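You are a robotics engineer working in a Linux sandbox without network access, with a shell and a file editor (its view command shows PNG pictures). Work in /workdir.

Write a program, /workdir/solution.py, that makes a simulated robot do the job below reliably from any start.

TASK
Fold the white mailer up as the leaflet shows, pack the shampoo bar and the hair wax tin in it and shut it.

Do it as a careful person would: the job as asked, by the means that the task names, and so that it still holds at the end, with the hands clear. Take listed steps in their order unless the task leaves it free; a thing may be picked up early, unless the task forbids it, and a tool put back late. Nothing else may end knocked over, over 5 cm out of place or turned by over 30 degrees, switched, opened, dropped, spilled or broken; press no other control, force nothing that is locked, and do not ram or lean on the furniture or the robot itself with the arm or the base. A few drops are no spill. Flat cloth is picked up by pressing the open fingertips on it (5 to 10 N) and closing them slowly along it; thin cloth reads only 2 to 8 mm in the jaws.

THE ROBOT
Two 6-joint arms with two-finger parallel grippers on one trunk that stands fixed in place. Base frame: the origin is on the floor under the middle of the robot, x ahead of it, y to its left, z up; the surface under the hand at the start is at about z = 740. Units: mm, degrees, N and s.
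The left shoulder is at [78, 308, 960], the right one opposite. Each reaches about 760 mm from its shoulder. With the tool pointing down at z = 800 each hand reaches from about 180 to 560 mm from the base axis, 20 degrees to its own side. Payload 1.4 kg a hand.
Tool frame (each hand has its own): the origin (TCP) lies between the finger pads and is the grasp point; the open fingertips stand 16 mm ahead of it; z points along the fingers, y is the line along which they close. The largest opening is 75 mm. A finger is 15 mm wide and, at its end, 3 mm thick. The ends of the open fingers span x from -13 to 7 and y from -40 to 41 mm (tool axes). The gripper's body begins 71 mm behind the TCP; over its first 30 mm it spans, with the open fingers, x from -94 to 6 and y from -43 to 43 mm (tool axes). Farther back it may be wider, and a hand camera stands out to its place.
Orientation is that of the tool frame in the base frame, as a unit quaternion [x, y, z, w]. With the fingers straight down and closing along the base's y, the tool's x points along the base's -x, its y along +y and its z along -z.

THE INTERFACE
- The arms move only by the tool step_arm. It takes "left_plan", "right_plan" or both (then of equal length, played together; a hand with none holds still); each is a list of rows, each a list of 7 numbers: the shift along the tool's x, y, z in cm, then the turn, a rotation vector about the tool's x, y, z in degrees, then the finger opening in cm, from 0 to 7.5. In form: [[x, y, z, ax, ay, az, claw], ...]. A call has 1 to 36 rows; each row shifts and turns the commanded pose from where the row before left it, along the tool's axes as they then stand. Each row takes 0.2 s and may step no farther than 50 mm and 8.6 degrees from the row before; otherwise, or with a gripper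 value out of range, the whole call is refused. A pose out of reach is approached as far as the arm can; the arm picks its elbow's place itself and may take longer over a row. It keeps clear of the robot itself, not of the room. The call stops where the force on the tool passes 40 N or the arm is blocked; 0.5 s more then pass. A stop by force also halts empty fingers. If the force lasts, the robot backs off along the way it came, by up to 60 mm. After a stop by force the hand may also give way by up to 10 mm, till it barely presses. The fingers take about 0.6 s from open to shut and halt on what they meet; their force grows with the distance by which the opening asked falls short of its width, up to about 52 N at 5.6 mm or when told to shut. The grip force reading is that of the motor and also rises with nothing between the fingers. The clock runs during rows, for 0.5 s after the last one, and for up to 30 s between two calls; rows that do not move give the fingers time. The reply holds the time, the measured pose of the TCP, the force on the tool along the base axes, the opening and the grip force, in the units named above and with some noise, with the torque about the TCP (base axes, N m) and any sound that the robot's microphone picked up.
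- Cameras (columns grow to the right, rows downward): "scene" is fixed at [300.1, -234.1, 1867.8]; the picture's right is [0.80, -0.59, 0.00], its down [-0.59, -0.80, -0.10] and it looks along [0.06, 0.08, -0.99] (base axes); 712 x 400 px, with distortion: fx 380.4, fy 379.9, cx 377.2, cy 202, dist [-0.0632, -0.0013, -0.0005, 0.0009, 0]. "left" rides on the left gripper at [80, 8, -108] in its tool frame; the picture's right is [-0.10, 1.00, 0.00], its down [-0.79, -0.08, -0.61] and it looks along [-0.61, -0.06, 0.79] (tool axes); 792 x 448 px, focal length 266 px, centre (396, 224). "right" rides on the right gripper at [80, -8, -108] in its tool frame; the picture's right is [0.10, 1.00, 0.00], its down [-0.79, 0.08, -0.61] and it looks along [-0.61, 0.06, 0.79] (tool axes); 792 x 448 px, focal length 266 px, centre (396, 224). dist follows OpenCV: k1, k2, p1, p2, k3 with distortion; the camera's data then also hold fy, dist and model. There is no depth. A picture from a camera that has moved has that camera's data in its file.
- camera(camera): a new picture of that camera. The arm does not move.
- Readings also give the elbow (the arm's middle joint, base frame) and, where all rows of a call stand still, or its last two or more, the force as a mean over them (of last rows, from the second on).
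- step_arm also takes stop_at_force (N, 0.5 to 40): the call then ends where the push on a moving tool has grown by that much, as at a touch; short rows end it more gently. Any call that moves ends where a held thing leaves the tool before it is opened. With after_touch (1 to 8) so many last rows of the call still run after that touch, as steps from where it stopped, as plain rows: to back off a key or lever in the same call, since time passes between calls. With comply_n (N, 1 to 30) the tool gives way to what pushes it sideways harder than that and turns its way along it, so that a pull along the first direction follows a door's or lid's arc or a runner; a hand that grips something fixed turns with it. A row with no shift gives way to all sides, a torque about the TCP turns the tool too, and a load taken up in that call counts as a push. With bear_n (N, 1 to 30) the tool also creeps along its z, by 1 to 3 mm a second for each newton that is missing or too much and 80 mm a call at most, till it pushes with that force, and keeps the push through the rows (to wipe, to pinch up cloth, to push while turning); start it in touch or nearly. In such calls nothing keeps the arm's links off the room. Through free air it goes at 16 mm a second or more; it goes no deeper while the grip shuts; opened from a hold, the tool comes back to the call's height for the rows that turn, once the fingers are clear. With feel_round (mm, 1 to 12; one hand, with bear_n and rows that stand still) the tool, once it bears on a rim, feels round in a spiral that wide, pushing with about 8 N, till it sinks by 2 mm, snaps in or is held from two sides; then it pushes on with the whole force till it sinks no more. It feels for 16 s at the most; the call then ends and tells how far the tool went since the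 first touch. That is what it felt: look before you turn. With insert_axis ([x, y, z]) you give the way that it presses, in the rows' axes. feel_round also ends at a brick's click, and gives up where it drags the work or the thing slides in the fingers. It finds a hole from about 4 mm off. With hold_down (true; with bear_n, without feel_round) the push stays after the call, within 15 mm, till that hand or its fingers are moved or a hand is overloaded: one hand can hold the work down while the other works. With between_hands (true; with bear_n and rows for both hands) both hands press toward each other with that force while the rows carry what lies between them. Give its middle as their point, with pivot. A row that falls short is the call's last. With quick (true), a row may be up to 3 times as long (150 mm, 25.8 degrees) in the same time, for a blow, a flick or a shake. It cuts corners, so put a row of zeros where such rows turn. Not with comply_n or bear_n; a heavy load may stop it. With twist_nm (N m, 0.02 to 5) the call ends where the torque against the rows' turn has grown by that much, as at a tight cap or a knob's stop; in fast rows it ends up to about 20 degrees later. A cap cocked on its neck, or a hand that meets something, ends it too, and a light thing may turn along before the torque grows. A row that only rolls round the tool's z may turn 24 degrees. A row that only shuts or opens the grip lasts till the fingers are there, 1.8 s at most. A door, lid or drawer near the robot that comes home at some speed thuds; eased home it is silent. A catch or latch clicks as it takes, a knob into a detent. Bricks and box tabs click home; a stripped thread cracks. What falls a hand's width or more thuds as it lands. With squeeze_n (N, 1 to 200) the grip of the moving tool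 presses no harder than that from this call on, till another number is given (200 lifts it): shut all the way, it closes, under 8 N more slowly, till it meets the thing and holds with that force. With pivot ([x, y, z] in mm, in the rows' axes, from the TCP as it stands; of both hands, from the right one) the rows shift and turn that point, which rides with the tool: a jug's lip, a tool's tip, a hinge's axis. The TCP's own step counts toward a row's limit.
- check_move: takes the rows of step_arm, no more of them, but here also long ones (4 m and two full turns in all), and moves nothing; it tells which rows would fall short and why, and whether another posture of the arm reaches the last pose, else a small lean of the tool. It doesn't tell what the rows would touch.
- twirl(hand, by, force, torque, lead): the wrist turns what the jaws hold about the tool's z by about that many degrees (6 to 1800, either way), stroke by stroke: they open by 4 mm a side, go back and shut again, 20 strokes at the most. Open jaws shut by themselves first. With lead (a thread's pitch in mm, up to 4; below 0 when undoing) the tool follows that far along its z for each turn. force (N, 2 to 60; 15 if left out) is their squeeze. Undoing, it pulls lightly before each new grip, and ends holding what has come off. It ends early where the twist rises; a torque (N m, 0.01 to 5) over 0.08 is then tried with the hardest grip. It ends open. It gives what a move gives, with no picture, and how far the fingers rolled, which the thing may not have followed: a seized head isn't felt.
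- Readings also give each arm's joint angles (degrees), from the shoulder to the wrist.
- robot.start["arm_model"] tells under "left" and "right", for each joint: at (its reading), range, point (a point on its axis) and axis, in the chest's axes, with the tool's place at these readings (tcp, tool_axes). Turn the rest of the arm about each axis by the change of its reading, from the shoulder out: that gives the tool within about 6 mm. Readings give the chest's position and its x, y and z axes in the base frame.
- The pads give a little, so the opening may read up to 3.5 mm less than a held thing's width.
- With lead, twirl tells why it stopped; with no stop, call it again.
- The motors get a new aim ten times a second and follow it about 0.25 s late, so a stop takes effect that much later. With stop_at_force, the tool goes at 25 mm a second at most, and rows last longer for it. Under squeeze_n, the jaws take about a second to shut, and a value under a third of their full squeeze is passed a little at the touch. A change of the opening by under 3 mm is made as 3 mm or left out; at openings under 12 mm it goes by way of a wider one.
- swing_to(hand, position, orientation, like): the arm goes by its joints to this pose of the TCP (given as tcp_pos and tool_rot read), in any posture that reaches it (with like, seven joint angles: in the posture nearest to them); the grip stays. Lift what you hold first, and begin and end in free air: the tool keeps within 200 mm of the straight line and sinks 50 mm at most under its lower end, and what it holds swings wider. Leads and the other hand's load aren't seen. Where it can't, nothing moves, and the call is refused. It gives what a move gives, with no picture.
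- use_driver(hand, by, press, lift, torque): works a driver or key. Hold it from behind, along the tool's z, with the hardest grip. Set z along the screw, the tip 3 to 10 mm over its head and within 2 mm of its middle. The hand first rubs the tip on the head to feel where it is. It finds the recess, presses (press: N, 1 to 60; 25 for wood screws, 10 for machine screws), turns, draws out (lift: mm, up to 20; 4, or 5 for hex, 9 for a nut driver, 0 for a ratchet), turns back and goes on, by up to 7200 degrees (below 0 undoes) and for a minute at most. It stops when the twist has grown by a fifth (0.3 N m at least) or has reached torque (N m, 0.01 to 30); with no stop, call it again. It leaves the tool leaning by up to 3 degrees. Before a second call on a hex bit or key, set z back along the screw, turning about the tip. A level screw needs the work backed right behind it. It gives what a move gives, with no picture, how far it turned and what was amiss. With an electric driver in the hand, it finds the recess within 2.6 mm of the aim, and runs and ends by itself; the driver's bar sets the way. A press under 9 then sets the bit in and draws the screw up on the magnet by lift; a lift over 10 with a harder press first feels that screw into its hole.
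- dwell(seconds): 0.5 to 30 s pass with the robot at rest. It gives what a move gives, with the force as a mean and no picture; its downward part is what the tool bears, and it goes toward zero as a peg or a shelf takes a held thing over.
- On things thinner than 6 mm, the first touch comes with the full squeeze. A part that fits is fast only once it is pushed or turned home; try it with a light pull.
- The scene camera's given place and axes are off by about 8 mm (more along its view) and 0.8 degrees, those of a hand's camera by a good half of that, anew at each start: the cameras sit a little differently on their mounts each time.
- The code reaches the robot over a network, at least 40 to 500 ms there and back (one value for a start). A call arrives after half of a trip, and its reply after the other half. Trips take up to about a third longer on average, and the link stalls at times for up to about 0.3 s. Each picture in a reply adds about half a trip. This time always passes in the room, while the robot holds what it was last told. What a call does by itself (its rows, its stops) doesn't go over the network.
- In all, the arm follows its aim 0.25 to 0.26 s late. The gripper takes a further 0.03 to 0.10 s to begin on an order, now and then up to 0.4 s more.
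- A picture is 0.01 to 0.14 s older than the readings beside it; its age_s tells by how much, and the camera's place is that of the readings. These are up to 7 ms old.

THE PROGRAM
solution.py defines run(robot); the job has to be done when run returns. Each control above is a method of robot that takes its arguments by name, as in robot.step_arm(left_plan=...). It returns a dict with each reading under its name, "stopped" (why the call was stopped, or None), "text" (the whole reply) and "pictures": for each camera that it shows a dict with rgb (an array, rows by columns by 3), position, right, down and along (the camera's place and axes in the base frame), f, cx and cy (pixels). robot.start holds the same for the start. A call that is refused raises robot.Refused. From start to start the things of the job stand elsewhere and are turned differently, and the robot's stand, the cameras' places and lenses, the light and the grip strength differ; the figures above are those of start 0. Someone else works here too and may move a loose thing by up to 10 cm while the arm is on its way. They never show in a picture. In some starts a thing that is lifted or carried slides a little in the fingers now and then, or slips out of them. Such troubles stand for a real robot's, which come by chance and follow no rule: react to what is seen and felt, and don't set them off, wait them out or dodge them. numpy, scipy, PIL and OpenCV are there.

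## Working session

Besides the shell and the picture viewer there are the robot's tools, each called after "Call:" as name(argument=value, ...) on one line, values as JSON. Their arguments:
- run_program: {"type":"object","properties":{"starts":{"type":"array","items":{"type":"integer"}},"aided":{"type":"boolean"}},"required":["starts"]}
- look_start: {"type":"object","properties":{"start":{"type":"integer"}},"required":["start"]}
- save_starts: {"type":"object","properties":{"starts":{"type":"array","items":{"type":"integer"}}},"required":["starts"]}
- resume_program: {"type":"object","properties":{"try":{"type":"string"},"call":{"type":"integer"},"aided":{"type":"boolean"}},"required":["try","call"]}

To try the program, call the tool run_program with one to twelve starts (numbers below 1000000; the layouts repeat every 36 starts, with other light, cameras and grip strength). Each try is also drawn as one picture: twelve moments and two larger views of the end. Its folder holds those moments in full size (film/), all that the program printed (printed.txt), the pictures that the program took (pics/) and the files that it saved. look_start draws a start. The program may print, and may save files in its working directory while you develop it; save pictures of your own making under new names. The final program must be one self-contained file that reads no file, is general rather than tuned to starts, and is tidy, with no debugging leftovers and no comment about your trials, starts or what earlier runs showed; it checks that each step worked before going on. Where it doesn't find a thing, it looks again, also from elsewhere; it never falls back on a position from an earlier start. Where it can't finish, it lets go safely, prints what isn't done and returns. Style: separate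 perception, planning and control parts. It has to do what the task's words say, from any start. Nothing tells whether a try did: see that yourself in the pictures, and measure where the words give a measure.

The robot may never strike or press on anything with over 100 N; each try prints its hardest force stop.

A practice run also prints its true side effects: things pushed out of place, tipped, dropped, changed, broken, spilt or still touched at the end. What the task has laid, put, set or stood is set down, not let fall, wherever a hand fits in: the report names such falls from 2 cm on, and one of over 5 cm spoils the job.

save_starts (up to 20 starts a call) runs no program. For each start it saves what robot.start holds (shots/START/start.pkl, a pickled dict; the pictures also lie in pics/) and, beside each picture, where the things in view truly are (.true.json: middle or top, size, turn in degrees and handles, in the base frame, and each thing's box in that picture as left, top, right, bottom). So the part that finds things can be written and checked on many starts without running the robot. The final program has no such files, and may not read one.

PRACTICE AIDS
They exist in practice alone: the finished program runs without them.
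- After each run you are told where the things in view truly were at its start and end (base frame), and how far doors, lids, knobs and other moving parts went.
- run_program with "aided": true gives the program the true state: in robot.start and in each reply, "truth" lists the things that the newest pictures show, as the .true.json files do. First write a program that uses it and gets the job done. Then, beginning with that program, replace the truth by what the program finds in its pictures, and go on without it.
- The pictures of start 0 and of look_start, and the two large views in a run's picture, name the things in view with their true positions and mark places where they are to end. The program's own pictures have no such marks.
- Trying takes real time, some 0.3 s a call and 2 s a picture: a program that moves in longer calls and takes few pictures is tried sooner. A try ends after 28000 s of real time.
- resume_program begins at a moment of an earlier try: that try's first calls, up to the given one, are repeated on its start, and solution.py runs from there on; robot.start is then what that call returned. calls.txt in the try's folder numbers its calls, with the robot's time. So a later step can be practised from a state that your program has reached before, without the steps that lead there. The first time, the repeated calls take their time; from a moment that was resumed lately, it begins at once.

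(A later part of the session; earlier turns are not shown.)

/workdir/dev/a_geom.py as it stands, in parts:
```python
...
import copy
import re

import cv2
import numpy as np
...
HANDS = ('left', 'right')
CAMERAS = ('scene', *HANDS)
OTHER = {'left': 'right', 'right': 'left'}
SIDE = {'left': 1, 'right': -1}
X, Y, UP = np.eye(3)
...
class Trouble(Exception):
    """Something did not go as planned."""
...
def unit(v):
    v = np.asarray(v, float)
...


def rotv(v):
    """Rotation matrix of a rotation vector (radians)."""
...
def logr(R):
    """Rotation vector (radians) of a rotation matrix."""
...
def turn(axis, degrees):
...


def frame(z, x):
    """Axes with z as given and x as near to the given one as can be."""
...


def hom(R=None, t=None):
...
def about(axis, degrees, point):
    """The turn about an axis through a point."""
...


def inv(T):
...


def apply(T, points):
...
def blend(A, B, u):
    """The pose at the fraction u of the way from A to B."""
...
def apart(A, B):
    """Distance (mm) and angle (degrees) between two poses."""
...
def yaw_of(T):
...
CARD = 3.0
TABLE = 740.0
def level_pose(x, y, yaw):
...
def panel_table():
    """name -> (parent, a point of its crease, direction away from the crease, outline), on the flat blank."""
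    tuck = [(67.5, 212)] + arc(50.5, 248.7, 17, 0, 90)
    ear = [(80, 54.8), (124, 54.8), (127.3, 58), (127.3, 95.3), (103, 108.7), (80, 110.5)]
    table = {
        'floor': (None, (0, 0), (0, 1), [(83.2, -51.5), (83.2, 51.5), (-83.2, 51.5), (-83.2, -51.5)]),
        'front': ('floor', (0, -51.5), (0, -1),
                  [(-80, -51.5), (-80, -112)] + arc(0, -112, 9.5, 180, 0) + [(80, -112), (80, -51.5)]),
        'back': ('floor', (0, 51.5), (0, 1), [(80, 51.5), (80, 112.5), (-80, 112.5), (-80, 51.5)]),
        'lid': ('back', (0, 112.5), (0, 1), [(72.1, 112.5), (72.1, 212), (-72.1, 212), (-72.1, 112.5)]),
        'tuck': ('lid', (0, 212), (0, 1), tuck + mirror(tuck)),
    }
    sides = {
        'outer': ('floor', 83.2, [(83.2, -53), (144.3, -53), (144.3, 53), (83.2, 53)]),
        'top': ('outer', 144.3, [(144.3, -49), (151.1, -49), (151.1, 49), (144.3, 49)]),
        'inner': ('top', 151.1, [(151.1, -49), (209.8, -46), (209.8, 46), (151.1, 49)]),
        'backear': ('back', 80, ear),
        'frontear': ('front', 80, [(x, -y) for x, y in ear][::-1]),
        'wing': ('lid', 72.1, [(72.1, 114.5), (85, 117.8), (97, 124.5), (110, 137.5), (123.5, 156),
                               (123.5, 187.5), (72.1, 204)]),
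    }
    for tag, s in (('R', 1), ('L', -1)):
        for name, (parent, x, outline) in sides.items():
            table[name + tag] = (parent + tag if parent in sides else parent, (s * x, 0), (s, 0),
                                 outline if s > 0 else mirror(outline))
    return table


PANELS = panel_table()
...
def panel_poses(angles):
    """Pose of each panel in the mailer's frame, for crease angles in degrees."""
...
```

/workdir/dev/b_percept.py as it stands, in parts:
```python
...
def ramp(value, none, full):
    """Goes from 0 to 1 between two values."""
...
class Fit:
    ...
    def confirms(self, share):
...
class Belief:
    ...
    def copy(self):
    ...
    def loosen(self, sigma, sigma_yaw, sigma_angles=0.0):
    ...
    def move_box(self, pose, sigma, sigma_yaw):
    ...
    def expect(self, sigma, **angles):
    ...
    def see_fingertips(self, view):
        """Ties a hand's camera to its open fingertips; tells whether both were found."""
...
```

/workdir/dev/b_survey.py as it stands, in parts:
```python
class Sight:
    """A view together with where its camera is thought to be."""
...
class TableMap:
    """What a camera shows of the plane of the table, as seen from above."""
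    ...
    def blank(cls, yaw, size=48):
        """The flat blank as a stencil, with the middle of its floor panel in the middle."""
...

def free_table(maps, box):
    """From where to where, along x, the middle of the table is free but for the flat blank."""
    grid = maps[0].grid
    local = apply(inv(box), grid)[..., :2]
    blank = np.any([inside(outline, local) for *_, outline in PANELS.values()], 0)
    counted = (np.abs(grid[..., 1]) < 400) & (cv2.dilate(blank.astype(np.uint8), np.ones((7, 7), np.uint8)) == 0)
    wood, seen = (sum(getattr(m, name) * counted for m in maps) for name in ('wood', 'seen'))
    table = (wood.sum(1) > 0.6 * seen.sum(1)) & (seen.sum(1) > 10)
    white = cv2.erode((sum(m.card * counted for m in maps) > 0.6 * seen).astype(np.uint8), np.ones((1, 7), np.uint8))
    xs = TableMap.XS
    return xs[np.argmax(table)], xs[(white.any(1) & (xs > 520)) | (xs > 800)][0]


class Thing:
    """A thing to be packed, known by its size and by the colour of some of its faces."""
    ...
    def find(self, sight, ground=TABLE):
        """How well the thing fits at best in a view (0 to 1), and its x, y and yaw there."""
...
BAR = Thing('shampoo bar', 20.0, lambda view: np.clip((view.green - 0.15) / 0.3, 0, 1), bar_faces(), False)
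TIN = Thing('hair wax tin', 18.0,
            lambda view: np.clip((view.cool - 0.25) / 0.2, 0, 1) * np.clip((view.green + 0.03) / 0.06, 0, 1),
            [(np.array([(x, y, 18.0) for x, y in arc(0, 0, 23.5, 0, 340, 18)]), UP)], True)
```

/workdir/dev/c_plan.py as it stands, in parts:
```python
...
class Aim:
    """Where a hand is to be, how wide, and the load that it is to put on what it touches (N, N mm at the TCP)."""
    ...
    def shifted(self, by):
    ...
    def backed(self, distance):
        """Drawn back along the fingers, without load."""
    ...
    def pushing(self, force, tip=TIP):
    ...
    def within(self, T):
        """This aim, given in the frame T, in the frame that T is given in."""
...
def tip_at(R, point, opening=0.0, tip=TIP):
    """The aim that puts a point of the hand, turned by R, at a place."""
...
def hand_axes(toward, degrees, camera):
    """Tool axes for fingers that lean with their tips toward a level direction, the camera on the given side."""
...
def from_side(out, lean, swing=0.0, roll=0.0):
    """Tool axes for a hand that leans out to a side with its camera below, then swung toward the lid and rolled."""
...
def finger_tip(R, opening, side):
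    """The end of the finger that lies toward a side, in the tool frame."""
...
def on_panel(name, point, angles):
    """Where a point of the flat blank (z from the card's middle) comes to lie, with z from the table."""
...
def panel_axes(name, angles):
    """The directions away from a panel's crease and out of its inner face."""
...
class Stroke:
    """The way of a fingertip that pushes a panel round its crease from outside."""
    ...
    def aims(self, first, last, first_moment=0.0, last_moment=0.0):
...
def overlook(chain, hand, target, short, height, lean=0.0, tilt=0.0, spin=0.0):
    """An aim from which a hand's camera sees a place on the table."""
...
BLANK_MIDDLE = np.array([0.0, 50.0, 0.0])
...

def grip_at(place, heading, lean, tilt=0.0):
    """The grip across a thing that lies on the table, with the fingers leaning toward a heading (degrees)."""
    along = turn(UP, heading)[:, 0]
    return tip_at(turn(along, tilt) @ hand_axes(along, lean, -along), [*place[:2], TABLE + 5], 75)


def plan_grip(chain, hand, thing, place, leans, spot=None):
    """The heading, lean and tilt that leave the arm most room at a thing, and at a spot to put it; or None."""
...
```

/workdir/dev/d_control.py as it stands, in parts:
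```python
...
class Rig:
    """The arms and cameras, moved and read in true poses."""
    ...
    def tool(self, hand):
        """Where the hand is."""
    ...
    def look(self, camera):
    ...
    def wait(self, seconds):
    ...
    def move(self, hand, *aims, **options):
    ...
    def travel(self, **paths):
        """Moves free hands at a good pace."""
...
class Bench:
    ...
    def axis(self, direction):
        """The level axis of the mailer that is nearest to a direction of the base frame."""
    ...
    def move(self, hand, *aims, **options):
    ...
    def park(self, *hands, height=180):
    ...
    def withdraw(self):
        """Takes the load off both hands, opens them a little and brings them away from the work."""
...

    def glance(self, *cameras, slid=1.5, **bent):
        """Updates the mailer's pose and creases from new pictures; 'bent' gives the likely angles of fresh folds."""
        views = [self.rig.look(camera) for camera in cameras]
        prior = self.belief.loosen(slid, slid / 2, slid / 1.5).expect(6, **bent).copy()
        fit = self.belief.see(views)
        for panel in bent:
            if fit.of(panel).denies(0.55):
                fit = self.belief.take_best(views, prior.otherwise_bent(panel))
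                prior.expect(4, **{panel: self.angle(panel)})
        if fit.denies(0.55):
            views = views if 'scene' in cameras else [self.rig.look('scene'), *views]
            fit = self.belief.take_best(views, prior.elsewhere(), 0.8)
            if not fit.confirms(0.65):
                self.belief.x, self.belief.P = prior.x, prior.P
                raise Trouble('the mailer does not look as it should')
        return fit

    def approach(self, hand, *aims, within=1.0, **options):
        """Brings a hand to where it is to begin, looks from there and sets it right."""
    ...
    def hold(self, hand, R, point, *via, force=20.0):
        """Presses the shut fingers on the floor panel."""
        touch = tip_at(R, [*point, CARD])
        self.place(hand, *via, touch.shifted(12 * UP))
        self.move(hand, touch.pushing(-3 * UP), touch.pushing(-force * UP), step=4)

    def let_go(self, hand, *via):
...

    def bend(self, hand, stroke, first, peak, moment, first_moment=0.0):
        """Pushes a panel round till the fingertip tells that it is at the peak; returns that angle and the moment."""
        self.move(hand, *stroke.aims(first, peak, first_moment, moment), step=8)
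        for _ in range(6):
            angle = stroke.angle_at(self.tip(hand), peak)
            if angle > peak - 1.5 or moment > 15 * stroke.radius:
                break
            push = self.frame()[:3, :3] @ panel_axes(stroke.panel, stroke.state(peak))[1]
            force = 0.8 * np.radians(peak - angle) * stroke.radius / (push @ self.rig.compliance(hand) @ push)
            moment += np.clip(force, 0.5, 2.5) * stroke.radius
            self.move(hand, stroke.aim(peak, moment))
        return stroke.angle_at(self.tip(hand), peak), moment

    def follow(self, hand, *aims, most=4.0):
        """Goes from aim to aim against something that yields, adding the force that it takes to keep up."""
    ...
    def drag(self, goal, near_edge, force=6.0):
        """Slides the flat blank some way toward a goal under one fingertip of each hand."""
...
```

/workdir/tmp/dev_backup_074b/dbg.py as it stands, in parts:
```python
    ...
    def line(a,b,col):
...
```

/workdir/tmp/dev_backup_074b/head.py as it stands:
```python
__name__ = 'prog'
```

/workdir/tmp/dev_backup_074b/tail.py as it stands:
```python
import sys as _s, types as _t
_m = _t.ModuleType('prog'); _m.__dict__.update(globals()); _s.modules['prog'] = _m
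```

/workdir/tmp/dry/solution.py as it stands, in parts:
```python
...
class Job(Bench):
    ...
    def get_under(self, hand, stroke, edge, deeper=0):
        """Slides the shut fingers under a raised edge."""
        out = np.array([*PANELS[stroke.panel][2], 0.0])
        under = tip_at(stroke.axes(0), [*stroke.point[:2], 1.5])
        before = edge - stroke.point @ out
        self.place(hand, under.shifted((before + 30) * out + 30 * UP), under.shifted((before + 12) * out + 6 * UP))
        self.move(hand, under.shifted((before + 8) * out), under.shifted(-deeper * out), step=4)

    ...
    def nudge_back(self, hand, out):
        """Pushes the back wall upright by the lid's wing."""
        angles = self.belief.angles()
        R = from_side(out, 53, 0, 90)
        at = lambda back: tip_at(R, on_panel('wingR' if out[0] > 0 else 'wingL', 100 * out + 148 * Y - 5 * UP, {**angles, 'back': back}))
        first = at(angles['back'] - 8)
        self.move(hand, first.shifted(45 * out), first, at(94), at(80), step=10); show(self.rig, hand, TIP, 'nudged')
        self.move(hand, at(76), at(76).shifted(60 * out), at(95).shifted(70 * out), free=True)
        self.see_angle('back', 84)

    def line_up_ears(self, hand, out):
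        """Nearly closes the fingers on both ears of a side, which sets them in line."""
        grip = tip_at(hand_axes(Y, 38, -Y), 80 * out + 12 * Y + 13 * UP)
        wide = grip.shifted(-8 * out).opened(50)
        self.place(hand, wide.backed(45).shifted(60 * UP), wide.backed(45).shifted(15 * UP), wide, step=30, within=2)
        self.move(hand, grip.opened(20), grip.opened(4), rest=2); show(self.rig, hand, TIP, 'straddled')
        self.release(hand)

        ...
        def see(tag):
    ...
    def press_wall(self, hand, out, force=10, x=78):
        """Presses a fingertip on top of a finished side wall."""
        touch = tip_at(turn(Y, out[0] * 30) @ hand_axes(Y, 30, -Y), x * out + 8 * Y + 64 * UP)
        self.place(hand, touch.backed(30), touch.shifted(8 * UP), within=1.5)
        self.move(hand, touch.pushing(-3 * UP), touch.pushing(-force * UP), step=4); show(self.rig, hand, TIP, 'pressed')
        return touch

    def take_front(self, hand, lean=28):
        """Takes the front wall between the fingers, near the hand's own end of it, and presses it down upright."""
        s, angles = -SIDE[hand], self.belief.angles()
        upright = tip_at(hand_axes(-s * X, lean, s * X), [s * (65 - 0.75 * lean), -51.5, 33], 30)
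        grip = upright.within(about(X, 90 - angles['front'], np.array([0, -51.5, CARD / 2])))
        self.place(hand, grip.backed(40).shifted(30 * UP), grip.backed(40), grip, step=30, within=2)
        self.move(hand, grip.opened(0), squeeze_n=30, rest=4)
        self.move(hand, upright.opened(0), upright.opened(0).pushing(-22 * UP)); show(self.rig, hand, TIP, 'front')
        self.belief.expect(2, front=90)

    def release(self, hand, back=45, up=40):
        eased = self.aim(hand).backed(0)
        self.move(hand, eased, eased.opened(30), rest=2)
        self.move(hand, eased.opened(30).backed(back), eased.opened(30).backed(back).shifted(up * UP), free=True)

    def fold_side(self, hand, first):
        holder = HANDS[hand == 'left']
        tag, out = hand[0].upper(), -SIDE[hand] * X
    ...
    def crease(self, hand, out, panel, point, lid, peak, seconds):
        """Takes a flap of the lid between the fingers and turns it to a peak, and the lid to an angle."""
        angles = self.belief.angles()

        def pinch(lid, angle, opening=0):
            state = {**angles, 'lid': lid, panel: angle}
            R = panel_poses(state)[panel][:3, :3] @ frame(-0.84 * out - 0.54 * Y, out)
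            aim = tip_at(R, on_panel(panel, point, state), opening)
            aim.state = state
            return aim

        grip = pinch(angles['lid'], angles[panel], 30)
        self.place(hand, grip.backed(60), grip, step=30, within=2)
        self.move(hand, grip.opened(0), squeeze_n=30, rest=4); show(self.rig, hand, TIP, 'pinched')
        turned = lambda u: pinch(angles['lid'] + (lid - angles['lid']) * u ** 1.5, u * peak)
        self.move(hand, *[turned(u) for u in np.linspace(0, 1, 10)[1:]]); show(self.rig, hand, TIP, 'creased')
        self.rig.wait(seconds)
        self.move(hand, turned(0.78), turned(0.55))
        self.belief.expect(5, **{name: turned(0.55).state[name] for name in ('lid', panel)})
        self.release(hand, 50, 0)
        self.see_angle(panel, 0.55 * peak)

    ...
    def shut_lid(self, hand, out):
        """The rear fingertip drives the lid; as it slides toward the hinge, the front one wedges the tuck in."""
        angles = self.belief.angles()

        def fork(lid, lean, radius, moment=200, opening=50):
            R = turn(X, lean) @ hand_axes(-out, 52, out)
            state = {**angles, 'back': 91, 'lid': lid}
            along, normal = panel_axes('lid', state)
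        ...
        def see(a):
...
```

```bash
cd /workdir; cat > dev/e_job.py <<'EOF'


# ---------------------------------------------------------------- the job

class Job(Bench):
    """The steps of the job. Each goes by what is seen of the mailer, so it can be begun again."""
    LOOKOUTS = [(330, 340, 180), (380, 200, 260), (400, 470, 240)]

    def __init__(self, rig):
        super().__init__(rig)
        self.near_edge = self.leaflet = None
        self.things = {}

    # ---- getting to know the table

    def look_out(self):
        """Takes both hands to one lookout after another."""
        for x, y, height in self.LOOKOUTS:
            self.rig.travel(**{h: [Aim(hom(frame(-UP, -X), [x, SIDE[h] * y, TABLE + height]), 75)] for h in HANDS})
            yield

    def find_blank(self):
        for _ in self.look_out():
            views = [self.rig.look(camera) for camera in CAMERAS]
            for view in views[1:]:
                self.belief.see_fingertips(view)
            found = {view: TableMap(Sight(view, self.belief)).find_blank() for view in views}
            views.sort(key=found.get, reverse=True)
            guess = self.belief.copy().move_box(level_pose(*found[views[0]][1:]), 30, 5)
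            if guess.see(views, 3).confirms(0.75):
                self.belief.x, self.belief.P = guess.x, guess.P
                return
        raise Trouble('the mailer was not found')

    def calibrate(self, *outlooks):
        """Learns the errors of each arm from pictures of the flat blank."""
        for hand in HANDS:
            for outlook in outlooks:
                middle = apply(self.frame(), BLANK_MIDDLE / 2)
                self.rig.travel(**{hand: [overlook(self.rig.chains[hand], hand, middle, *outlook)]})
                self.glance(hand, slid=0, fingertips=True)
            self.park(hand)

    def survey(self):
        self.find_blank()
        self.calibrate((60, 150, 0, 0, -35), (30, 100, 15, 0, 35))
        self.near_edge, self.leaflet = free_table(TableMap(Sight(self.rig.look('scene'), self.belief)), self.frame())
        self.things = dict(zip(HANDS, sorted((BAR, TIN), key=lambda thing: -self.locate(thing)[1])))

    # ---- handling the things

    def sight(self, thing, *cameras, ground=TABLE):
        """x, y and yaw of a thing, or None."""
        score, place = max(thing.find(Sight(self.rig.look(camera), self.belief), ground) for camera in cameras)
        return np.array(place) if score > 0.33 else None

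    def locate(self, thing):
        for _ in self.look_out():
            if (place := self.sight(thing, *CAMERAS)) is not None:
                return place
        raise Trouble(f'the {thing.name} was not found')

    def carry(self, hand, *aims, **options):
        self.rig.move(hand, *[aim.opened(0) for aim in aims], carrying=True, **options)
        if abs(self.rig.readings[hand].opening - Thing.WIDTH + 1.5) > 4.5:
            raise Trouble('the thing is not between the fingers')

    def pick(self, hand, place, leans, spot=None):
        """Takes up the hand's thing; returns the grip's lean and tilt, or None where the arm can't do it so."""
        rig, thing = self.rig, self.things[hand]
        aim, plan = overlook(rig.chains[hand], hand, place, 50, 120), None
        for _ in range(5):
            rig.travel(**{hand: [aim]})
            before, place = place, self.sight(thing, hand)
            if place is None:
                raise Trouble(f'the {thing.name} is no longer where it was')
            turned = (place[2] - before[2] + 90) % 180 - 90
            if plan and np.linalg.norm((place - before)[:2]) < 15 and abs(turned) < 12:
                break
            if not (plan := plan_grip(rig.chains[hand], hand, thing, place, leans, spot)):
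                return None
            aim = grip_at(place, *plan).backed(55)
        grip = grip_at(place, plan[0] + turned, *plan[1:])
        rig.place(hand, grip.backed(30), within=2)
        rig.move(hand, grip, step=10, free=True)
        self.carry(hand, grip, squeeze_n=12, rest=5)
        self.carry(hand, grip.shifted(18 * UP).pushing(UP), step=8)
        return plan[1:]

    def shift(self, hand, place):
        """Sets the hand's thing down out of the way, where it is easy to take up again."""
        spot = (480, SIDE[hand] * 460)
        held = self.pick(hand, place, (-25, -12, 0, 12, 24, 35, 42), spot)
        if not held:
            raise Trouble(f'the {self.things[hand].name} is out of reach')
        down = grip_at(spot, 0, *held)
        self.carry(hand, down.shifted(18 * UP).pushing(UP), step=15)
        self.carry(hand, down, step=5)
        self.rig.move(hand, down, rest=3)
        self.rig.move(hand, down.backed(60), free=True)
        self.park(hand)

    def make_room(self):
        for hand, thing in self.things.items():
            place = self.locate(thing)
            if SIDE[hand] * place[1] < 420:
                self.shift(hand, place)

    def holds(self, place):
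        return (np.abs(apply(inv(self.frame()), [*place[:2], TABLE])[:2]) < [65, 35]).all()

    def pack(self, hand):
        thing, s = self.things[hand], SIDE[hand]
        place = self.locate(thing)
        if self.holds(place):
            return
        if not self.pick(hand, place, [35]):
            self.shift(hand, self.locate(thing))
            if not self.pick(hand, self.locate(thing), [35]):
                raise Trouble(f'the {thing.name} is out of reach')
        level = grip_at((s * 33, 1), 90, 35, ground=CARD).pushing(UP)
        down = level.within(about(Y, -s * 14, np.array([s * 7, 0, CARD])))
        beside = level.shifted([-s * 215, -15, 18])
        over = down.shifted([s * 2, -6, 72])
        self.carry(hand, beside.within(self.frame()), step=15)
        self.glance('scene', OTHER[hand], slid=0.5)
        self.sight(thing, hand, ground=TABLE + 21)
        path = [beside.shifted(35 * UP), over.shifted([-s * 130, -12, 0]), over.shifted(-12 * Y), over]
        self.carry(hand, *[aim.within(self.frame()) for aim in path], step=15)
        self.carry(hand, down.shifted([s * 2, -4, 40]).within(self.frame()), down.backed(0).within(self.frame()), step=6)
        opened = down.backed(0).opened(61)
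        self.move(hand, opened, rest=3)
        self.move(hand, opened.shifted([s * 2, -15, 30]), opened.shifted([0, -45, 80]), step=10, free=True)
        self.move(hand, opened.shifted([-s * 90, -80, 130]), free=True)
        place = self.sight(thing, hand, 'scene', ground=TABLE + CARD)
        self.park(hand)
        self.glance(*CAMERAS)
        if place is not None and not self.holds(place):
            raise Trouble(f'the {thing.name} did not stay in the mailer')

    # ---- front and back walls, with the lid to one side of the robot

    def centre_blank(self):
        x = min(max(405, self.near_edge + 95), self.leaflet - 225)
        goal = level_pose(x, 0, 179 if abs(yaw_of(self.frame())) > 90 else 1)
        for _ in range(7):
            far, turned = apart(self.frame(), goal)
            if far < 15 and turned < 4.5:
                self.park(*HANDS)
                return self.calibrate((90, 55, 25, 20, 45), (70, 55, 25, -20, -45), (50, 60, 0, 0, 0))
            self.drag(goal, self.near_edge)
        raise Trouble('the blank would not slide into place')

    def prise(self, hand, R, push):
        """Lifts the tuck's edge by friction against one finger, so far that the lid keeps a little of the bend."""
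        edge = np.array([0, 265.7, -CARD / 2])
        tip = finger_tip(R, 70, Y)
        at = tip_at(R, on_panel('tuck', edge, {}), 70, tip)
        self.approach(hand, at.shifted(14 * Y + 50 * UP), at.shifted(8 * Y + 12 * UP))
        self.move(hand, at.shifted(6 * Y + UP), at.shifted(6 * Y).pushing(-3 * UP, tip),
                  at.pushing(-2 * Y - 3 * UP, tip), at.pushing(-push * Y - 2 * UP, tip), step=3)
        path = []
        for angle in np.linspace(0, 30, 9)[1:]:
            strain = min(angle / 18, 1)
            state = {'back': angle, 'lid': 12 * strain, 'tuck': 4 * strain}
            place = on_panel('tuck', edge, state)
            chord = unit(place - 51.5 * Y)
            aim = tip_at(rotv(0.7 * logr(panel_poses(state)['tuck'][:3, :3])) @ R, place, 70, tip)
            path.append(aim.pushing(-push * chord + 2.0 * strain * unit(UP - chord * chord[2]), tip))
        self.move(hand, *path, step=6)
        self.move(hand, *path[-2::-1], at.shifted(4 * UP), at.shifted(20 * Y + 20 * UP), step=10)
        self.glance(hand, lid=5)

    def get_under(self, hand, stroke, edge, look=True):
        """Slides the shut fingers under a raised edge."""
        out = np.array([*PANELS[stroke.panel][2], 0.0])
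        under = tip_at(stroke.axes(0), [*stroke.point[:2], 1.5])
        before = under.shifted((edge - stroke.point @ out) * out)
        (self.approach if look else self.place)(hand, before.shifted(30 * out + 30 * UP), before.shifted(14 * out + 6 * UP))
        self.move(hand, before.shifted(8 * out), under, step=4)

    def set_upright(self, hand, stroke, angle, moment):
        """Holds a wall far past upright till it only springs back to upright."""
        for seconds in (7, 12, 20):
            _, moment = self.bend(hand, stroke, angle, 151, moment)
            self.rig.wait(seconds)
            self.move(hand, *stroke.aims(151, 62, moment, 0), step=10)
            self.glance(hand, 'scene', **{stroke.panel: 84})
            angle, moment = 62, min(moment, 300)
            if not 55 < self.angle(stroke.panel) < 81:
                break
        if self.angle(stroke.panel) < 76:
            raise Trouble(f'the {stroke.panel} wall does not stand')

    def sides(self):
        """The hand on the lid's side, the other hand, and the mailer's axis that points to the robot."""
        hand = 'right' if self.axis(-Y) @ Y > 0 else 'left'
        return hand, OTHER[hand], self.axis(-X)

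    def raise_back(self):
        pusher, holder, near = self.sides()
        R = hand_axes(Y, 52, near)
        self.hold(holder, R, (0, -25), tip_at(R, [0, -70, 70]), force=22)

        def axes(angle):
            return hand_axes(-Y, np.interp(angle, [30, 75, 110], [46, 55, 48]), near)

        stroke = Stroke('back', 50, 0, axes, {})
        if self.angle('back') < 40:
            for push in (4.5, 5.5, 6.5):
                if on_panel('tuck', 265 * Y, self.belief.angles())[2] < 9:
                    self.prise(pusher, hand_axes(-Y, 7, near), push)
            far = Stroke('back', 206, 0, axes, {})
            self.get_under(pusher, far, 265.7)
            self.move(pusher, *far.aims(2, 20, 0, 300), *far.aims(20, 108, 300, 300), step=12)
            self.move(pusher, *far.aims(108, 74, 300, 0), step=15)
            self.move(pusher, stroke.aim(74), step=12)
            self.belief.expect(6, lid=8).expect(5, backearL=-5, backearR=-5)
            self.set_upright(pusher, stroke, 74, 130)
        else:
            first = self.angle('back') - 20
            self.approach(pusher, stroke.aim(first).shifted(120 * Y), stroke.aim(first))
            self.set_upright(pusher, stroke, first, 130)
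        self.move(pusher, self.aim(pusher).shifted(60 * Y), free=True)
        self.let_go(holder, tip_at(R, [0, -70, 70]))
        self.glance(*CAMERAS)

    def raise_front(self):
        holder, pusher, near = self.sides()
        x = 20 * near[0]
        stroke = Stroke('front', 44, x, lambda angle: hand_axes(Y, np.interp(angle, [90, 130], [48, 57]), near), {})
        over = [tip_at(hand_axes(-near, 40, near), [x, y, 238]) for y in (70, 0)]
        way, first = [over[0].shifted(70 * Y), *over], self.angle('front') - 15
        if first < 15:
            angles = self.belief.angles()
            R = frame(-panel_axes('tuck', angles)[0] * np.cos(0.4) - near * np.sin(0.4), near)
            grip = tip_at(R, on_panel('tuck', [0, 243, 0], angles), 30)
            self.place(holder, grip.backed(60).shifted(60 * Y), grip.backed(45), grip, within=2)
            self.move(holder, grip.opened(0), squeeze_n=15, rest=4)
            self.approach(pusher, tip_at(stroke.axes(0), [x, -140, 25]), within=3)
            tipped = [grip.opened(0).within(about(-X, a, np.array([0, 53, 0]))) for a in (10, 20, 30)]
            self.move(holder, *tipped, step=10)
            self.belief.move_box(self.frame() @ hom(t=5 * Y), 0, 0)
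            self.get_under(pusher, stroke, 112, look=False)
            self.move(holder, *tipped[1::-1], grip.opened(0), step=10)
            self.move(holder, grip, rest=2)
            self.belief.expect(3, back=angles['back'] - 2)
            way[0], first = grip.backed(35), 20
        else:
            self.approach(pusher, stroke.aim(first).shifted(-50 * Y + 30 * UP), stroke.aim(first))
        self.glance(pusher, 'scene', slid=5, front=max(first - 14, self.angle('front')))
        R = turn(X, 8) @ hand_axes(-near, 25, near)
        self.hold(holder, R, (x, 22), *way, tip_at(R, [x, 8, 70]), force=24)
        self.glance(pusher)
        self.move(pusher, *stroke.aims(min(first, 60), 70, 280, 250), step=8)
        self.belief.expect(5, frontearL=-5, frontearR=-5)
        self.set_upright(pusher, stroke, 70, 150)
        self.move(pusher, self.aim(pusher).shifted(-50 * Y + 30 * UP), free=True)
        self.let_go(holder, tip_at(R, [x, 8, 70]), over[1], over[0].shifted(60 * Y))
        self.park(*HANDS)
        self.glance(*CAMERAS)

    def face_front(self):
        """Takes the front wall between the fingers and slides the mailer round till its front faces the robot."""
        goal = level_pose(min(max(415, self.near_edge + 80), self.leaflet - 185), 0, -90)
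        for _ in range(4):
            far, turned = apart(self.frame(), goal)
            if far < 12 and turned < 4:
                return
            hand, angles = self.sides()[1], self.belief.angles()
            s = -SIDE[hand]
            R = turn(X, 90 - angles['front']) @ hand_axes(-s * X, 25, s * X)
            grip = tip_at(R, on_panel('front', [s * 20, -90, 0], angles), 30)
            self.approach(hand, grip.backed(45).shifted(40 * UP), grip.backed(45), within=3)
            self.place(hand, grip, within=2)
            self.move(hand, grip.opened(0), squeeze_n=25, rest=4)
            now = self.frame()
            held = inv(self.rig.tool(hand)) @ now
            self.rig.move(hand, *[grip.opened(0).within(blend(now, goal, u)) for u in np.linspace(0, 1, 9)[1:]],
                          step=12, swing=5)
            self.belief.move_box(self.rig.tool(hand) @ held, 4, 3)
            self.release(hand, 60, 10)
            self.park(hand)
            self.glance(*CAMERAS, front=angles['front'])
        raise Trouble('the mailer would not turn')

    # ---- side walls, with the front to the robot

    def take_front(self, hand, lean=28):
        """Takes the front wall between the fingers, near the hand's own end of it, and presses it down upright."""
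        s = -SIDE[hand]
        upright = tip_at(hand_axes(-s * X, lean, s * X), [s * (65 - 0.75 * lean), -51.5, 33], 30)
        grip = upright.within(about(X, 90 - self.angle('front'), np.array([0, -51.5, CARD / 2])))
        self.approach(hand, grip.backed(40).shifted(30 * UP), grip.backed(40), within=3)
        self.place(hand, grip, within=2)
        self.move(hand, grip.opened(0), squeeze_n=30, rest=4)
        self.move(hand, upright.opened(0), upright.opened(0).pushing(-22 * UP))
        self.belief.loosen(2.5, 1.2).expect(1.5, front=90)

    def fold_ear(self, hand, ear, out, peak):
        angles = self.belief.angles()
        end = np.sign(PANELS[ear][3][0][1])
        first, last = np.array([(53, -8, 90), (58, -45, 82)] if end > 0 else [(45, -5, 20), (45, 20, 20)])
        stroke = Stroke(ear, 28, end * (51.5 + (9 if end > 0 else 16)),
                        lambda angle: from_side(out, *(first + (last - first) * ramp(angle, 20, 140))), angles)
        begin = min(angles[ear], 50)
        ready = stroke.aim(begin).shifted(-12 * panel_axes(ear, {**angles, ear: begin})[1])
        self.approach(hand, ready.shifted(40 * out + 75 * UP), ready.shifted(20 * out + 5 * UP), within=4)
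        self.place(hand, ready, within=2)
        self.move(hand, *stroke.aims(begin, max(begin, 20), 0, 35), *stroke.aims(max(begin, 20), 70, 35, 45), step=8)
        _, moment = self.bend(hand, stroke, 70, peak, 45, 45)
        self.rig.wait(7)
        self.move(hand, *stroke.aims(peak, 100, moment, 0), step=10)
        away = self.aim(hand).backed(0)
        self.move(hand, away.shifted(25 * out), away.shifted(60 * out + 10 * UP), free=True)
        self.glance(hand, 'scene', **({'back': angles['back'] - 5} if end > 0 else {}), **{ear: 92})

    def nudge_back(self, hand, tag, out):
        """Pushes the back wall upright by the lid's wing."""
        angles = self.belief.angles()

        def at(back):
            point = on_panel('wing' + tag, 100 * out + 148 * Y - 5 * UP, {**angles, 'back': back})
            return tip_at(from_side(out, 53, 0, 90), point)

        first = at(angles['back'] - 8)
        self.move(hand, first.shifted(45 * out), first, at(94), at(80), step=10)
        self.move(hand, at(76), at(76).shifted(60 * out), at(95).shifted(70 * out), free=True)
        self.glance(hand, 'scene', back=84)

    def line_up_ears(self, hand, tag, out):
        """Nearly closes the fingers on both ears of a side, which sets them in line."""
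        grip = tip_at(hand_axes(Y, 38, -Y), 80 * out + 12 * Y + 13 * UP)
        wide = grip.shifted(-8 * out).opened(50)
        self.place(hand, wide.backed(45).shifted(60 * UP), wide.backed(45).shifted(15 * UP), wide, step=30, within=2)
        self.move(hand, grip.opened(20), grip.opened(4), rest=2)
        self.release(hand)
        self.belief.expect(3, **{'backear' + tag: 91, 'frontear' + tag: 91})
        self.glance(hand, 'scene')

    def raise_side(self, hand, tag, out):
        def axes(angle):
            u = ramp(angle, 20, 90)
            return turn(Y, out[0] * (55 - 15 * u)) @ hand_axes(Y, 34 * u, -Y)

        holder, far = OTHER[hand], Stroke('outer' + tag, 110, -15, axes, {})
        pressed = self.aim(holder)
        eased = pressed.backed(0).pushing(-2 * UP)
        self.approach(hand, tip_at(axes(0), 238 * out - 15 * Y + 28 * UP), within=3)
        self.move(holder, eased, eased.within(about(-out[0] * Y, 8, -83 * out)), step=8)
        self.get_under(hand, far, 209.8, look=False)
        self.move(holder, eased, pressed, step=8)
        self.belief.expect(2, **{'outer' + tag: 5, 'inner' + tag: 3})
        self.glance(hand, slid=2.5)
        self.move(hand, *far.aims(5, 20, 0, 150), *far.aims(20, 93, 150, 130), step=12)

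    def roll_over(self, hand, tag, out):
        """One finger bears the outer wall while the other rolls the inner wall over; tells whether it clicked."""
        outer, top, inner = (name + tag for name in ('outer', 'top', 'inner'))

        def axes(lean):
            return turn(Y, out[0] * lean) @ hand_axes(Y, 34, -Y)

        def rolled(angle, anchored=1.0, radius=32, moment=130):
            bent = min(angle - 8, 92)
            state = {outer: 90, top: bent, inner: angle - bent}
            point = on_panel(inner, out * (151.1 + radius) - CARD / 2 * UP, state)
            lean = min(0.47 * (180 - angle), 57)
            opening = (84.7 - point @ out) / np.cos(np.radians(lean)) if angle > 60 else 62
            aim = tip_at(axes(lean), point, opening, finger_tip(axes(lean), opening, -out))
            force = panel_axes(inner, state)[1] * moment / np.interp(angle, [90, 100], [radius + 7, radius])
            lacking = 190 - np.cross(point - 83.2 * out, force) @ np.cross(out, UP)
            return aim.pushing(force - anchored * out * max(lacking / 30, 4))

        def pinching(lean):
            tip = finger_tip(axes(lean), min(self.rig.readings[hand].opening, 22), out)
            return tip_at(axes(lean), 84.7 * out + 32 * UP, 0, tip).pushing(-3 * out)

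        self.move(hand, rolled(16, 0, 36, 60), rolled(30, 0), rolled(45, 0), rolled(60, 0), rolled(60), step=8)
        self.move(hand, *[rolled(angle) for angle in range(65, 161, 5)], step=6)
        self.rig.clicked = False
        for _ in range(6):
            self.move(hand, pinching(-3), pinching(7), squeeze_n=18, swing=2, rest=1)
            if self.rig.readings[hand].opening < 11.5:
                break
        shut = tip_at(axes(0), 80 * out + 32 * UP)
        for squeeze, push in ((7, 13), (13, 24)):
            self.move(hand, shut, squeeze_n=squeeze, rest=2)
            self.move(hand, shut.pushing(-push * UP), rest=1)
            if self.rig.clicked:
                break
        self.release(hand, 65)
        self.belief.expect(1.5, back=90, **{outer: 90, top: 81, inner: 98, 'backear' + tag: 90, 'frontear' + tag: 90})
        return self.rig.clicked

    def press_wall(self, hand, out, force):
        """Presses a fingertip on top of a finished side wall."""
        touch = tip_at(turn(Y, out[0] * 30) @ hand_axes(Y, 30, -Y), 79.5 * out + 8 * Y + 64 * UP)
        self.approach(hand, touch.backed(30), touch.shifted(8 * UP), within=1.5)
        self.move(hand, touch.pushing(-3 * UP), touch.pushing(-force * UP), step=4)
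        return touch

    def fold_side(self, hand):
        tag, out = hand[0].upper(), -SIDE[hand] * X
        self.take_front(OTHER[hand])
        self.glance(hand, 'scene')
        for ear in ('backear' + tag, 'frontear' + tag):
            for peak in (156, 163):
                if self.angle(ear) < 76:
                    self.fold_ear(hand, ear, out, peak)
            if self.angle(ear) < 70:
                raise Trouble('an ear is not folded in')
        self.line_up_ears(hand, tag, out)
        for _ in range(2):
            if self.angle('back') < 82:
                self.nudge_back(hand, tag, out)
        self.raise_side(hand, tag, out)
        clicked = self.roll_over(hand, tag, out)
        if not clicked:
            self.let_go(hand, self.press_wall(hand, out, 14).backed(70))
        self.release(OTHER[hand])
        self.park(*HANDS)
        self.glance(*CAMERAS, **{'outer' + tag: 90})
        if self.angle('outer' + tag) < 84:
            raise Trouble(f'the {hand} wall is not locked')

    # ---- the lid

    def crease(self, hand, out, panel, point, lid, peak, seconds):
        """Takes a flap of the lid between the fingers and turns it to a peak, and the lid to an angle."""
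        angles = self.belief.angles()

        def state(u):
            return {'lid': angles['lid'] + (lid - angles['lid']) * u ** 1.5, panel: angles[panel] + u * (peak - angles[panel])}

        def pinch(u):
            bent = {**angles, **state(u)}
            R = panel_poses(bent)[panel][:3, :3] @ frame(-0.84 * out - 0.54 * Y, out)
            return tip_at(R, on_panel(panel, point, bent))

        self.approach(hand, pinch(0).opened(30).backed(60), within=4)
        angles = self.belief.angles()
        self.place(hand, pinch(0).opened(30), within=2)
        self.move(hand, pinch(0), squeeze_n=30, rest=4)
        self.move(hand, *[pinch(u) for u in np.linspace(0, 1, 10)[1:]])
        self.rig.wait(seconds)
        self.move(hand, pinch(0.78), pinch(0.55))
        self.release(hand, 50, 0)
        self.glance(hand, 'scene', **state(0.55))

    def fold_wing(self, hand, wing, out, peak):
        if self.angle(wing) < 20:
            self.crease(hand, out, wing, 94 * out + 165 * Y, self.angle('lid'), 55, 0.5)
        angles = self.belief.angles()

        def axes(angle):
            return from_side(out, *[np.interp(angle, [20, 90, 160], v) for v in ([62, 68, 75], [-5, -20, -36], [90, 85, 85])])

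        def yielding(angle):
            return {'lid': angles['lid'] + np.interp(angle, [25, 55, 90, 160], [0, 6, 2, -5])}

        stroke, begin = Stroke(wing, 40, 158, axes, angles, yielding), max(angles[wing], 55)
        ready = stroke.aim(angles[wing] - 16)
        self.place(hand, ready.shifted(50 * out + 10 * UP), ready, step=30, within=2)
        self.move(hand, *stroke.aims(angles[wing], begin, 0, 100), step=8)
        _, moment = self.bend(hand, stroke, begin, peak, 100, 100)
        self.rig.wait(7)
        self.move(hand, *stroke.aims(peak, 92, moment, 0), step=10)
        away = self.aim(hand).backed(0)
        self.move(hand, away.shifted(25 * out), away.shifted(70 * out + 10 * UP), free=True)
        self.glance(hand, 'scene', lid=angles['lid'], **{wing: 90})

    def fold_flaps(self, hand):
        """Folds in the wing on the hand's side, and before it the tuck if that is still to do."""
        wing, out = 'wing' + hand[0].upper(), -SIDE[hand] * X
        self.take_front(OTHER[hand], 38)
        self.glance(hand, 'scene')
        if self.angle('tuck') < 45:
            self.crease(hand, out, 'tuck', 36 * out + 226 * Y, -32, 108, 7)
        for peak in (149, 158, 165):
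            if self.angle(wing) < 84:
                self.fold_wing(hand, wing, out, peak)
        self.release(OTHER[hand])
        self.park(*HANDS)
        self.glance(*CAMERAS)
        if self.angle('tuck') < 45 or self.angle(wing) < 80:
            raise Trouble('a flap of the lid is not folded in')

    def shut_lid(self, hand):
        """The rear fingertip drives the lid; as it slides toward the hinge, the front one wedges the tuck in."""
        out = -SIDE[hand] * X
        touch = self.press_wall(OTHER[hand], -out, 22)
        self.glance(hand, 'scene')
        angles = self.belief.angles()

        def fork(lid, lean, radius, moment=200, opening=50):
            R = turn(X, lean) @ hand_axes(-out, 52, out)
            state = {**angles, 'back': 91, 'lid': lid}
            along, normal = panel_axes('lid', state)
            hinge = on_panel('lid', -28 * out + 112.5 * Y - CARD / 2 * UP, state)
            tip = finger_tip(R, opening, Y) + 3 * X
            aim = tip_at(R, hinge + radius * along, opening, tip)
            front = apply(aim.pose, tip * [1, -1, 1]) - hinge
            if opening < 70 and lid < 66:
                wedged = np.degrees(np.arctan2(front @ normal - CARD / 2, front @ along - 99.5)) - 2
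                state['tuck'] = max(wedged, angles['tuck'])
            push = panel_axes('tuck', state)[1] * min(3 * (state['tuck'] - angles['tuck']), 130) / 38
            return aim.pushing(push + normal * (moment - np.cross(front, push)[0]) / radius)

        first, over = fork(angles['lid'] - 7, -8, 89, 0, 75), fork(30, -31, 88)
        self.place(hand, first.shifted(5 * UP + 140 * out), first, step=30, within=2)
        self.follow(hand, fork(5, -13, 89, 90, 75), over.opened(75), over, fork(32, -11, 86), fork(36, -6, 75),
                    fork(41, -1, 65), fork(46, 4, 55), fork(50, 8, 47), fork(57, 15, 47), fork(64, 22, 47))
        self.follow(hand, fork(67, 22, 64), fork(73, 22, 77), fork(82, 22, 79))
        self.move(hand, fork(90, 22, 79, 250), step=6)
        self.move(hand, fork(90, 22, 79, 650), step=6)
        self.rig.wait(8)
        self.let_go(hand, self.aim(hand).backed(70))
        self.let_go(OTHER[hand], touch.backed(70))
        self.park(*HANDS)
        self.belief.expect(2, tuck=88, wingL=90, wingR=90)
        self.glance(*CAMERAS, lid=90)
        if self.angle('lid') < 84:
            raise Trouble('the lid is not shut')

    # ---- the whole

    def steps(self):
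        """What each step does, the step, and the creases to look at again if it goes wrong."""
        side = {hand: [name + hand[0].upper() for name in ('outer', 'top', 'inner', 'backear', 'frontear')] for hand in HANDS}
        return [
            ('survey the table', self.survey, []),
            ('make room', self.make_room, []),
            ('slide the blank into place', self.centre_blank, []),
            ('raise the back wall', self.raise_back, ['back', 'lid']),
            ('raise the front wall', self.raise_front, ['back', 'front']),
            ('turn the mailer', self.face_front, []),
            *[(f'fold the {hand} wall', partial(self.fold_side, hand), ['back', *side[hand]]) for hand in HANDS],
            *[(f'pack the thing on the {hand}', partial(self.pack, hand), []) for hand in HANDS],
            ('fold the tuck and the right wing', partial(self.fold_flaps, 'right'), ['lid', 'tuck', 'wingR']),
            ('fold the left wing', partial(self.fold_flaps, 'left'), ['lid', 'wingL']),
            ('shut the lid', partial(self.shut_lid, 'left'), ['lid', 'tuck', 'wingL', 'wingR']),
        ]

    def attempt(self, what, step, creases):
        """Tries a step up to four times; tells whether it is done."""
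        for tries in range(4):
            try:
                if tries and self.things:
                    self.glance(*CAMERAS, slid=4, **{name: self.angle(name) for name in creases})
                step()
                return True
            except Trouble as trouble:
                print(f'Trouble when trying to {what}: {trouble}.')
                self.withdraw()
        return False


def run(robot):
    job = Job(Rig(robot))
    steps = job.steps()
    for i, step in enumerate(steps):
        if not job.attempt(*step):
            print('Not done: ' + '; '.join(what for what, *_ in steps[i:]) + '.')
            return
    print('The mailer is folded, packed and shut.')
EOF
python3 - <<'EOF'
s=open('/workdir/dev/d_control.py').read()
s=s.replace('''    def glance(self, *cameras, slid=1.5, **bent):''','''    def glance(self, *cameras, slid=1.5, fingertips=False, **bent):''').replace('''        prior = self.belief.loosen(slid''','''        if fingertips:
            self.belief.see_fingertips(views[0])
        prior = self.belief.loosen(slid''')
s=s.replace('''    def bend(self''','''    def release(self, hand, back=45, up=40):
        """Lets go of a panel that is between the fingers."""
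        eased = self.aim(hand).backed(0)
        self.move(hand, eased, eased.opened(30), rest=2)
        self.move(hand, eased.opened(30).backed(back), eased.opened(30).backed(back).shifted(up * UP), free=True)

    def bend(self''')
s=s.replace("        self.place(hand, *via, touch.shifted(12 * UP))\n","        self.approach(hand, *via, touch.shifted(12 * UP), within=1.5)\n")
open('/workdir/dev/d_control.py','w').write(s)
s=open('/workdir/dev/a_geom.py').read()
s=s.replace("import re\n","import re\nfrom functools import partial\n")
open('/workdir/dev/a_geom.py','w').write(s)
s=open('/workdir/dev/c_plan.py').read()
s=s.replace("def grip_at(place, heading, lean, tilt=0.0):","def grip_at(place, heading, lean, tilt=0.0, ground=TABLE):").replace("[*place[:2], TABLE + 5]","[*place[:2], ground + 5]")
open('/workdir/dev/c_plan.py','w').write(s)
s=open('/workdir/dev/b_survey.py').read()
s=s.replace('''def free_table(maps, box):''','''def free_table(table_map, box):''').replace("grid = maps[0].grid","grid = table_map.grid")
s=s.replace("    wood, seen = (sum(getattr(m, name) * counted for m in maps) for name in ('wood', 'seen'))\n","    wood, card, seen = (share * counted for share in (table_map.wood, table_map.card, table_map.seen))\n").replace("sum(m.card * counted for m in maps) > 0.6 * seen","card > 0.6 * seen")
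open('/workdir/dev/b_survey.py','w').write(s)
EOF
```

```text
(no output)
```

```bash
cd /workdir && ls && ls dev tmp | head -150 && wc -l dev/[a-e]_*.py dev/y_dev.py dev/z_dev.py dev/dbg.py dev/head.py dev/tail.py && cat mk.sh dry.sh lg.sh lg2.sh
```

```text
__pycache__
dev
dry.sh
lg.sh
lg2.sh
mk.sh
pics
runs
shots
solution.py
start0
tmp
dev:
a_geom.py
b_percept.py
b_survey.py
c_plan.py
d_control.py
dbg.py
dry.py
e0.py
e1.py
e10.py
e11.py
e2.py
e3.py
e4.py
e5.py
e6.py
e7.py
e8.py
e9.py
e_job.py
fit0.py
head.py
kin.py
lib0.py
mo.py
model.py
mont.py
srch.py
tail.py
viz.py
y_dev.py
z_dev.py

tmp:
a.png
all0.png
all1.png
all2.png
an.py
an2.py
an3.py
an4.py
b.png
cal.pkl
d1.py
d2.py
d3.py
d4.py
dev_backup_074
dev_backup_074b
dry
ik1.py
items.pkl
ld.py
m0.jpg
m1.jpg
poses.npy
r1.py
r2.py
r3.py
r4.py
r5.py
r6.py
s1.py
s2.py
s3.py
s4.py
sl.py
t.py
t2.py
t3.py
v1.py
v2.py
v3.py
wr.py
x1.py
z.py
   268 dev/a_geom.py
   438 dev/b_percept.py
   140 dev/b_survey.py
   188 dev/c_plan.py
   322 dev/d_control.py
   566 dev/e_job.py
   156 dev/y_dev.py
    22 dev/z_dev.py
    32 dev/dbg.py
     1 dev/head.py
     2 dev/tail.py
  2135 total
#!/bin/sh
cd /workdir; cat dev/head.py dev/a_geom.py dev/b_percept.py dev/b_survey.py dev/c_plan.py dev/d_control.py dev/e_job.py dev/dbg.py dev/y_dev.py dev/z_dev.py "$@" dev/tail.py > solution.py; python3 -m py_compile solution.py
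#!/bin/sh
# builds an empty program under another name for dry runs, leaves solution.py alone
cd /workdir; mkdir -p tmp/dry; cat dev/head.py dev/a_geom.py dev/b_percept.py dev/b_survey.py dev/c_plan.py dev/d_control.py dev/e_job.py dev/dbg.py dev/y_dev.py dev/z_dev.py dev/e0.py dev/tail.py > tmp/dry/solution.py; python3 "$@"
#!/bin/sh
d=$(ls -d /workdir/runs/* | tail -1); [ -n "$1" ] && d=$(ls -d /workdir/runs/$1* | tail -1)
sed 's/frontear/fe/g; s/backear/be/g; s/\.0,/,/g' $d/log.txt; tail -5 $d/printed.txt
#!/bin/sh
./lg.sh $1 | grep -v "^  glance\|^right\|^chest\|^left" | sed -E "s/ (${2:-XX})=[-0-9]*//g"; d=$(ls -d /workdir/runs/* | tail -1); grep -i -n "click\|sound\|hear" $d/texts.txt | head
```

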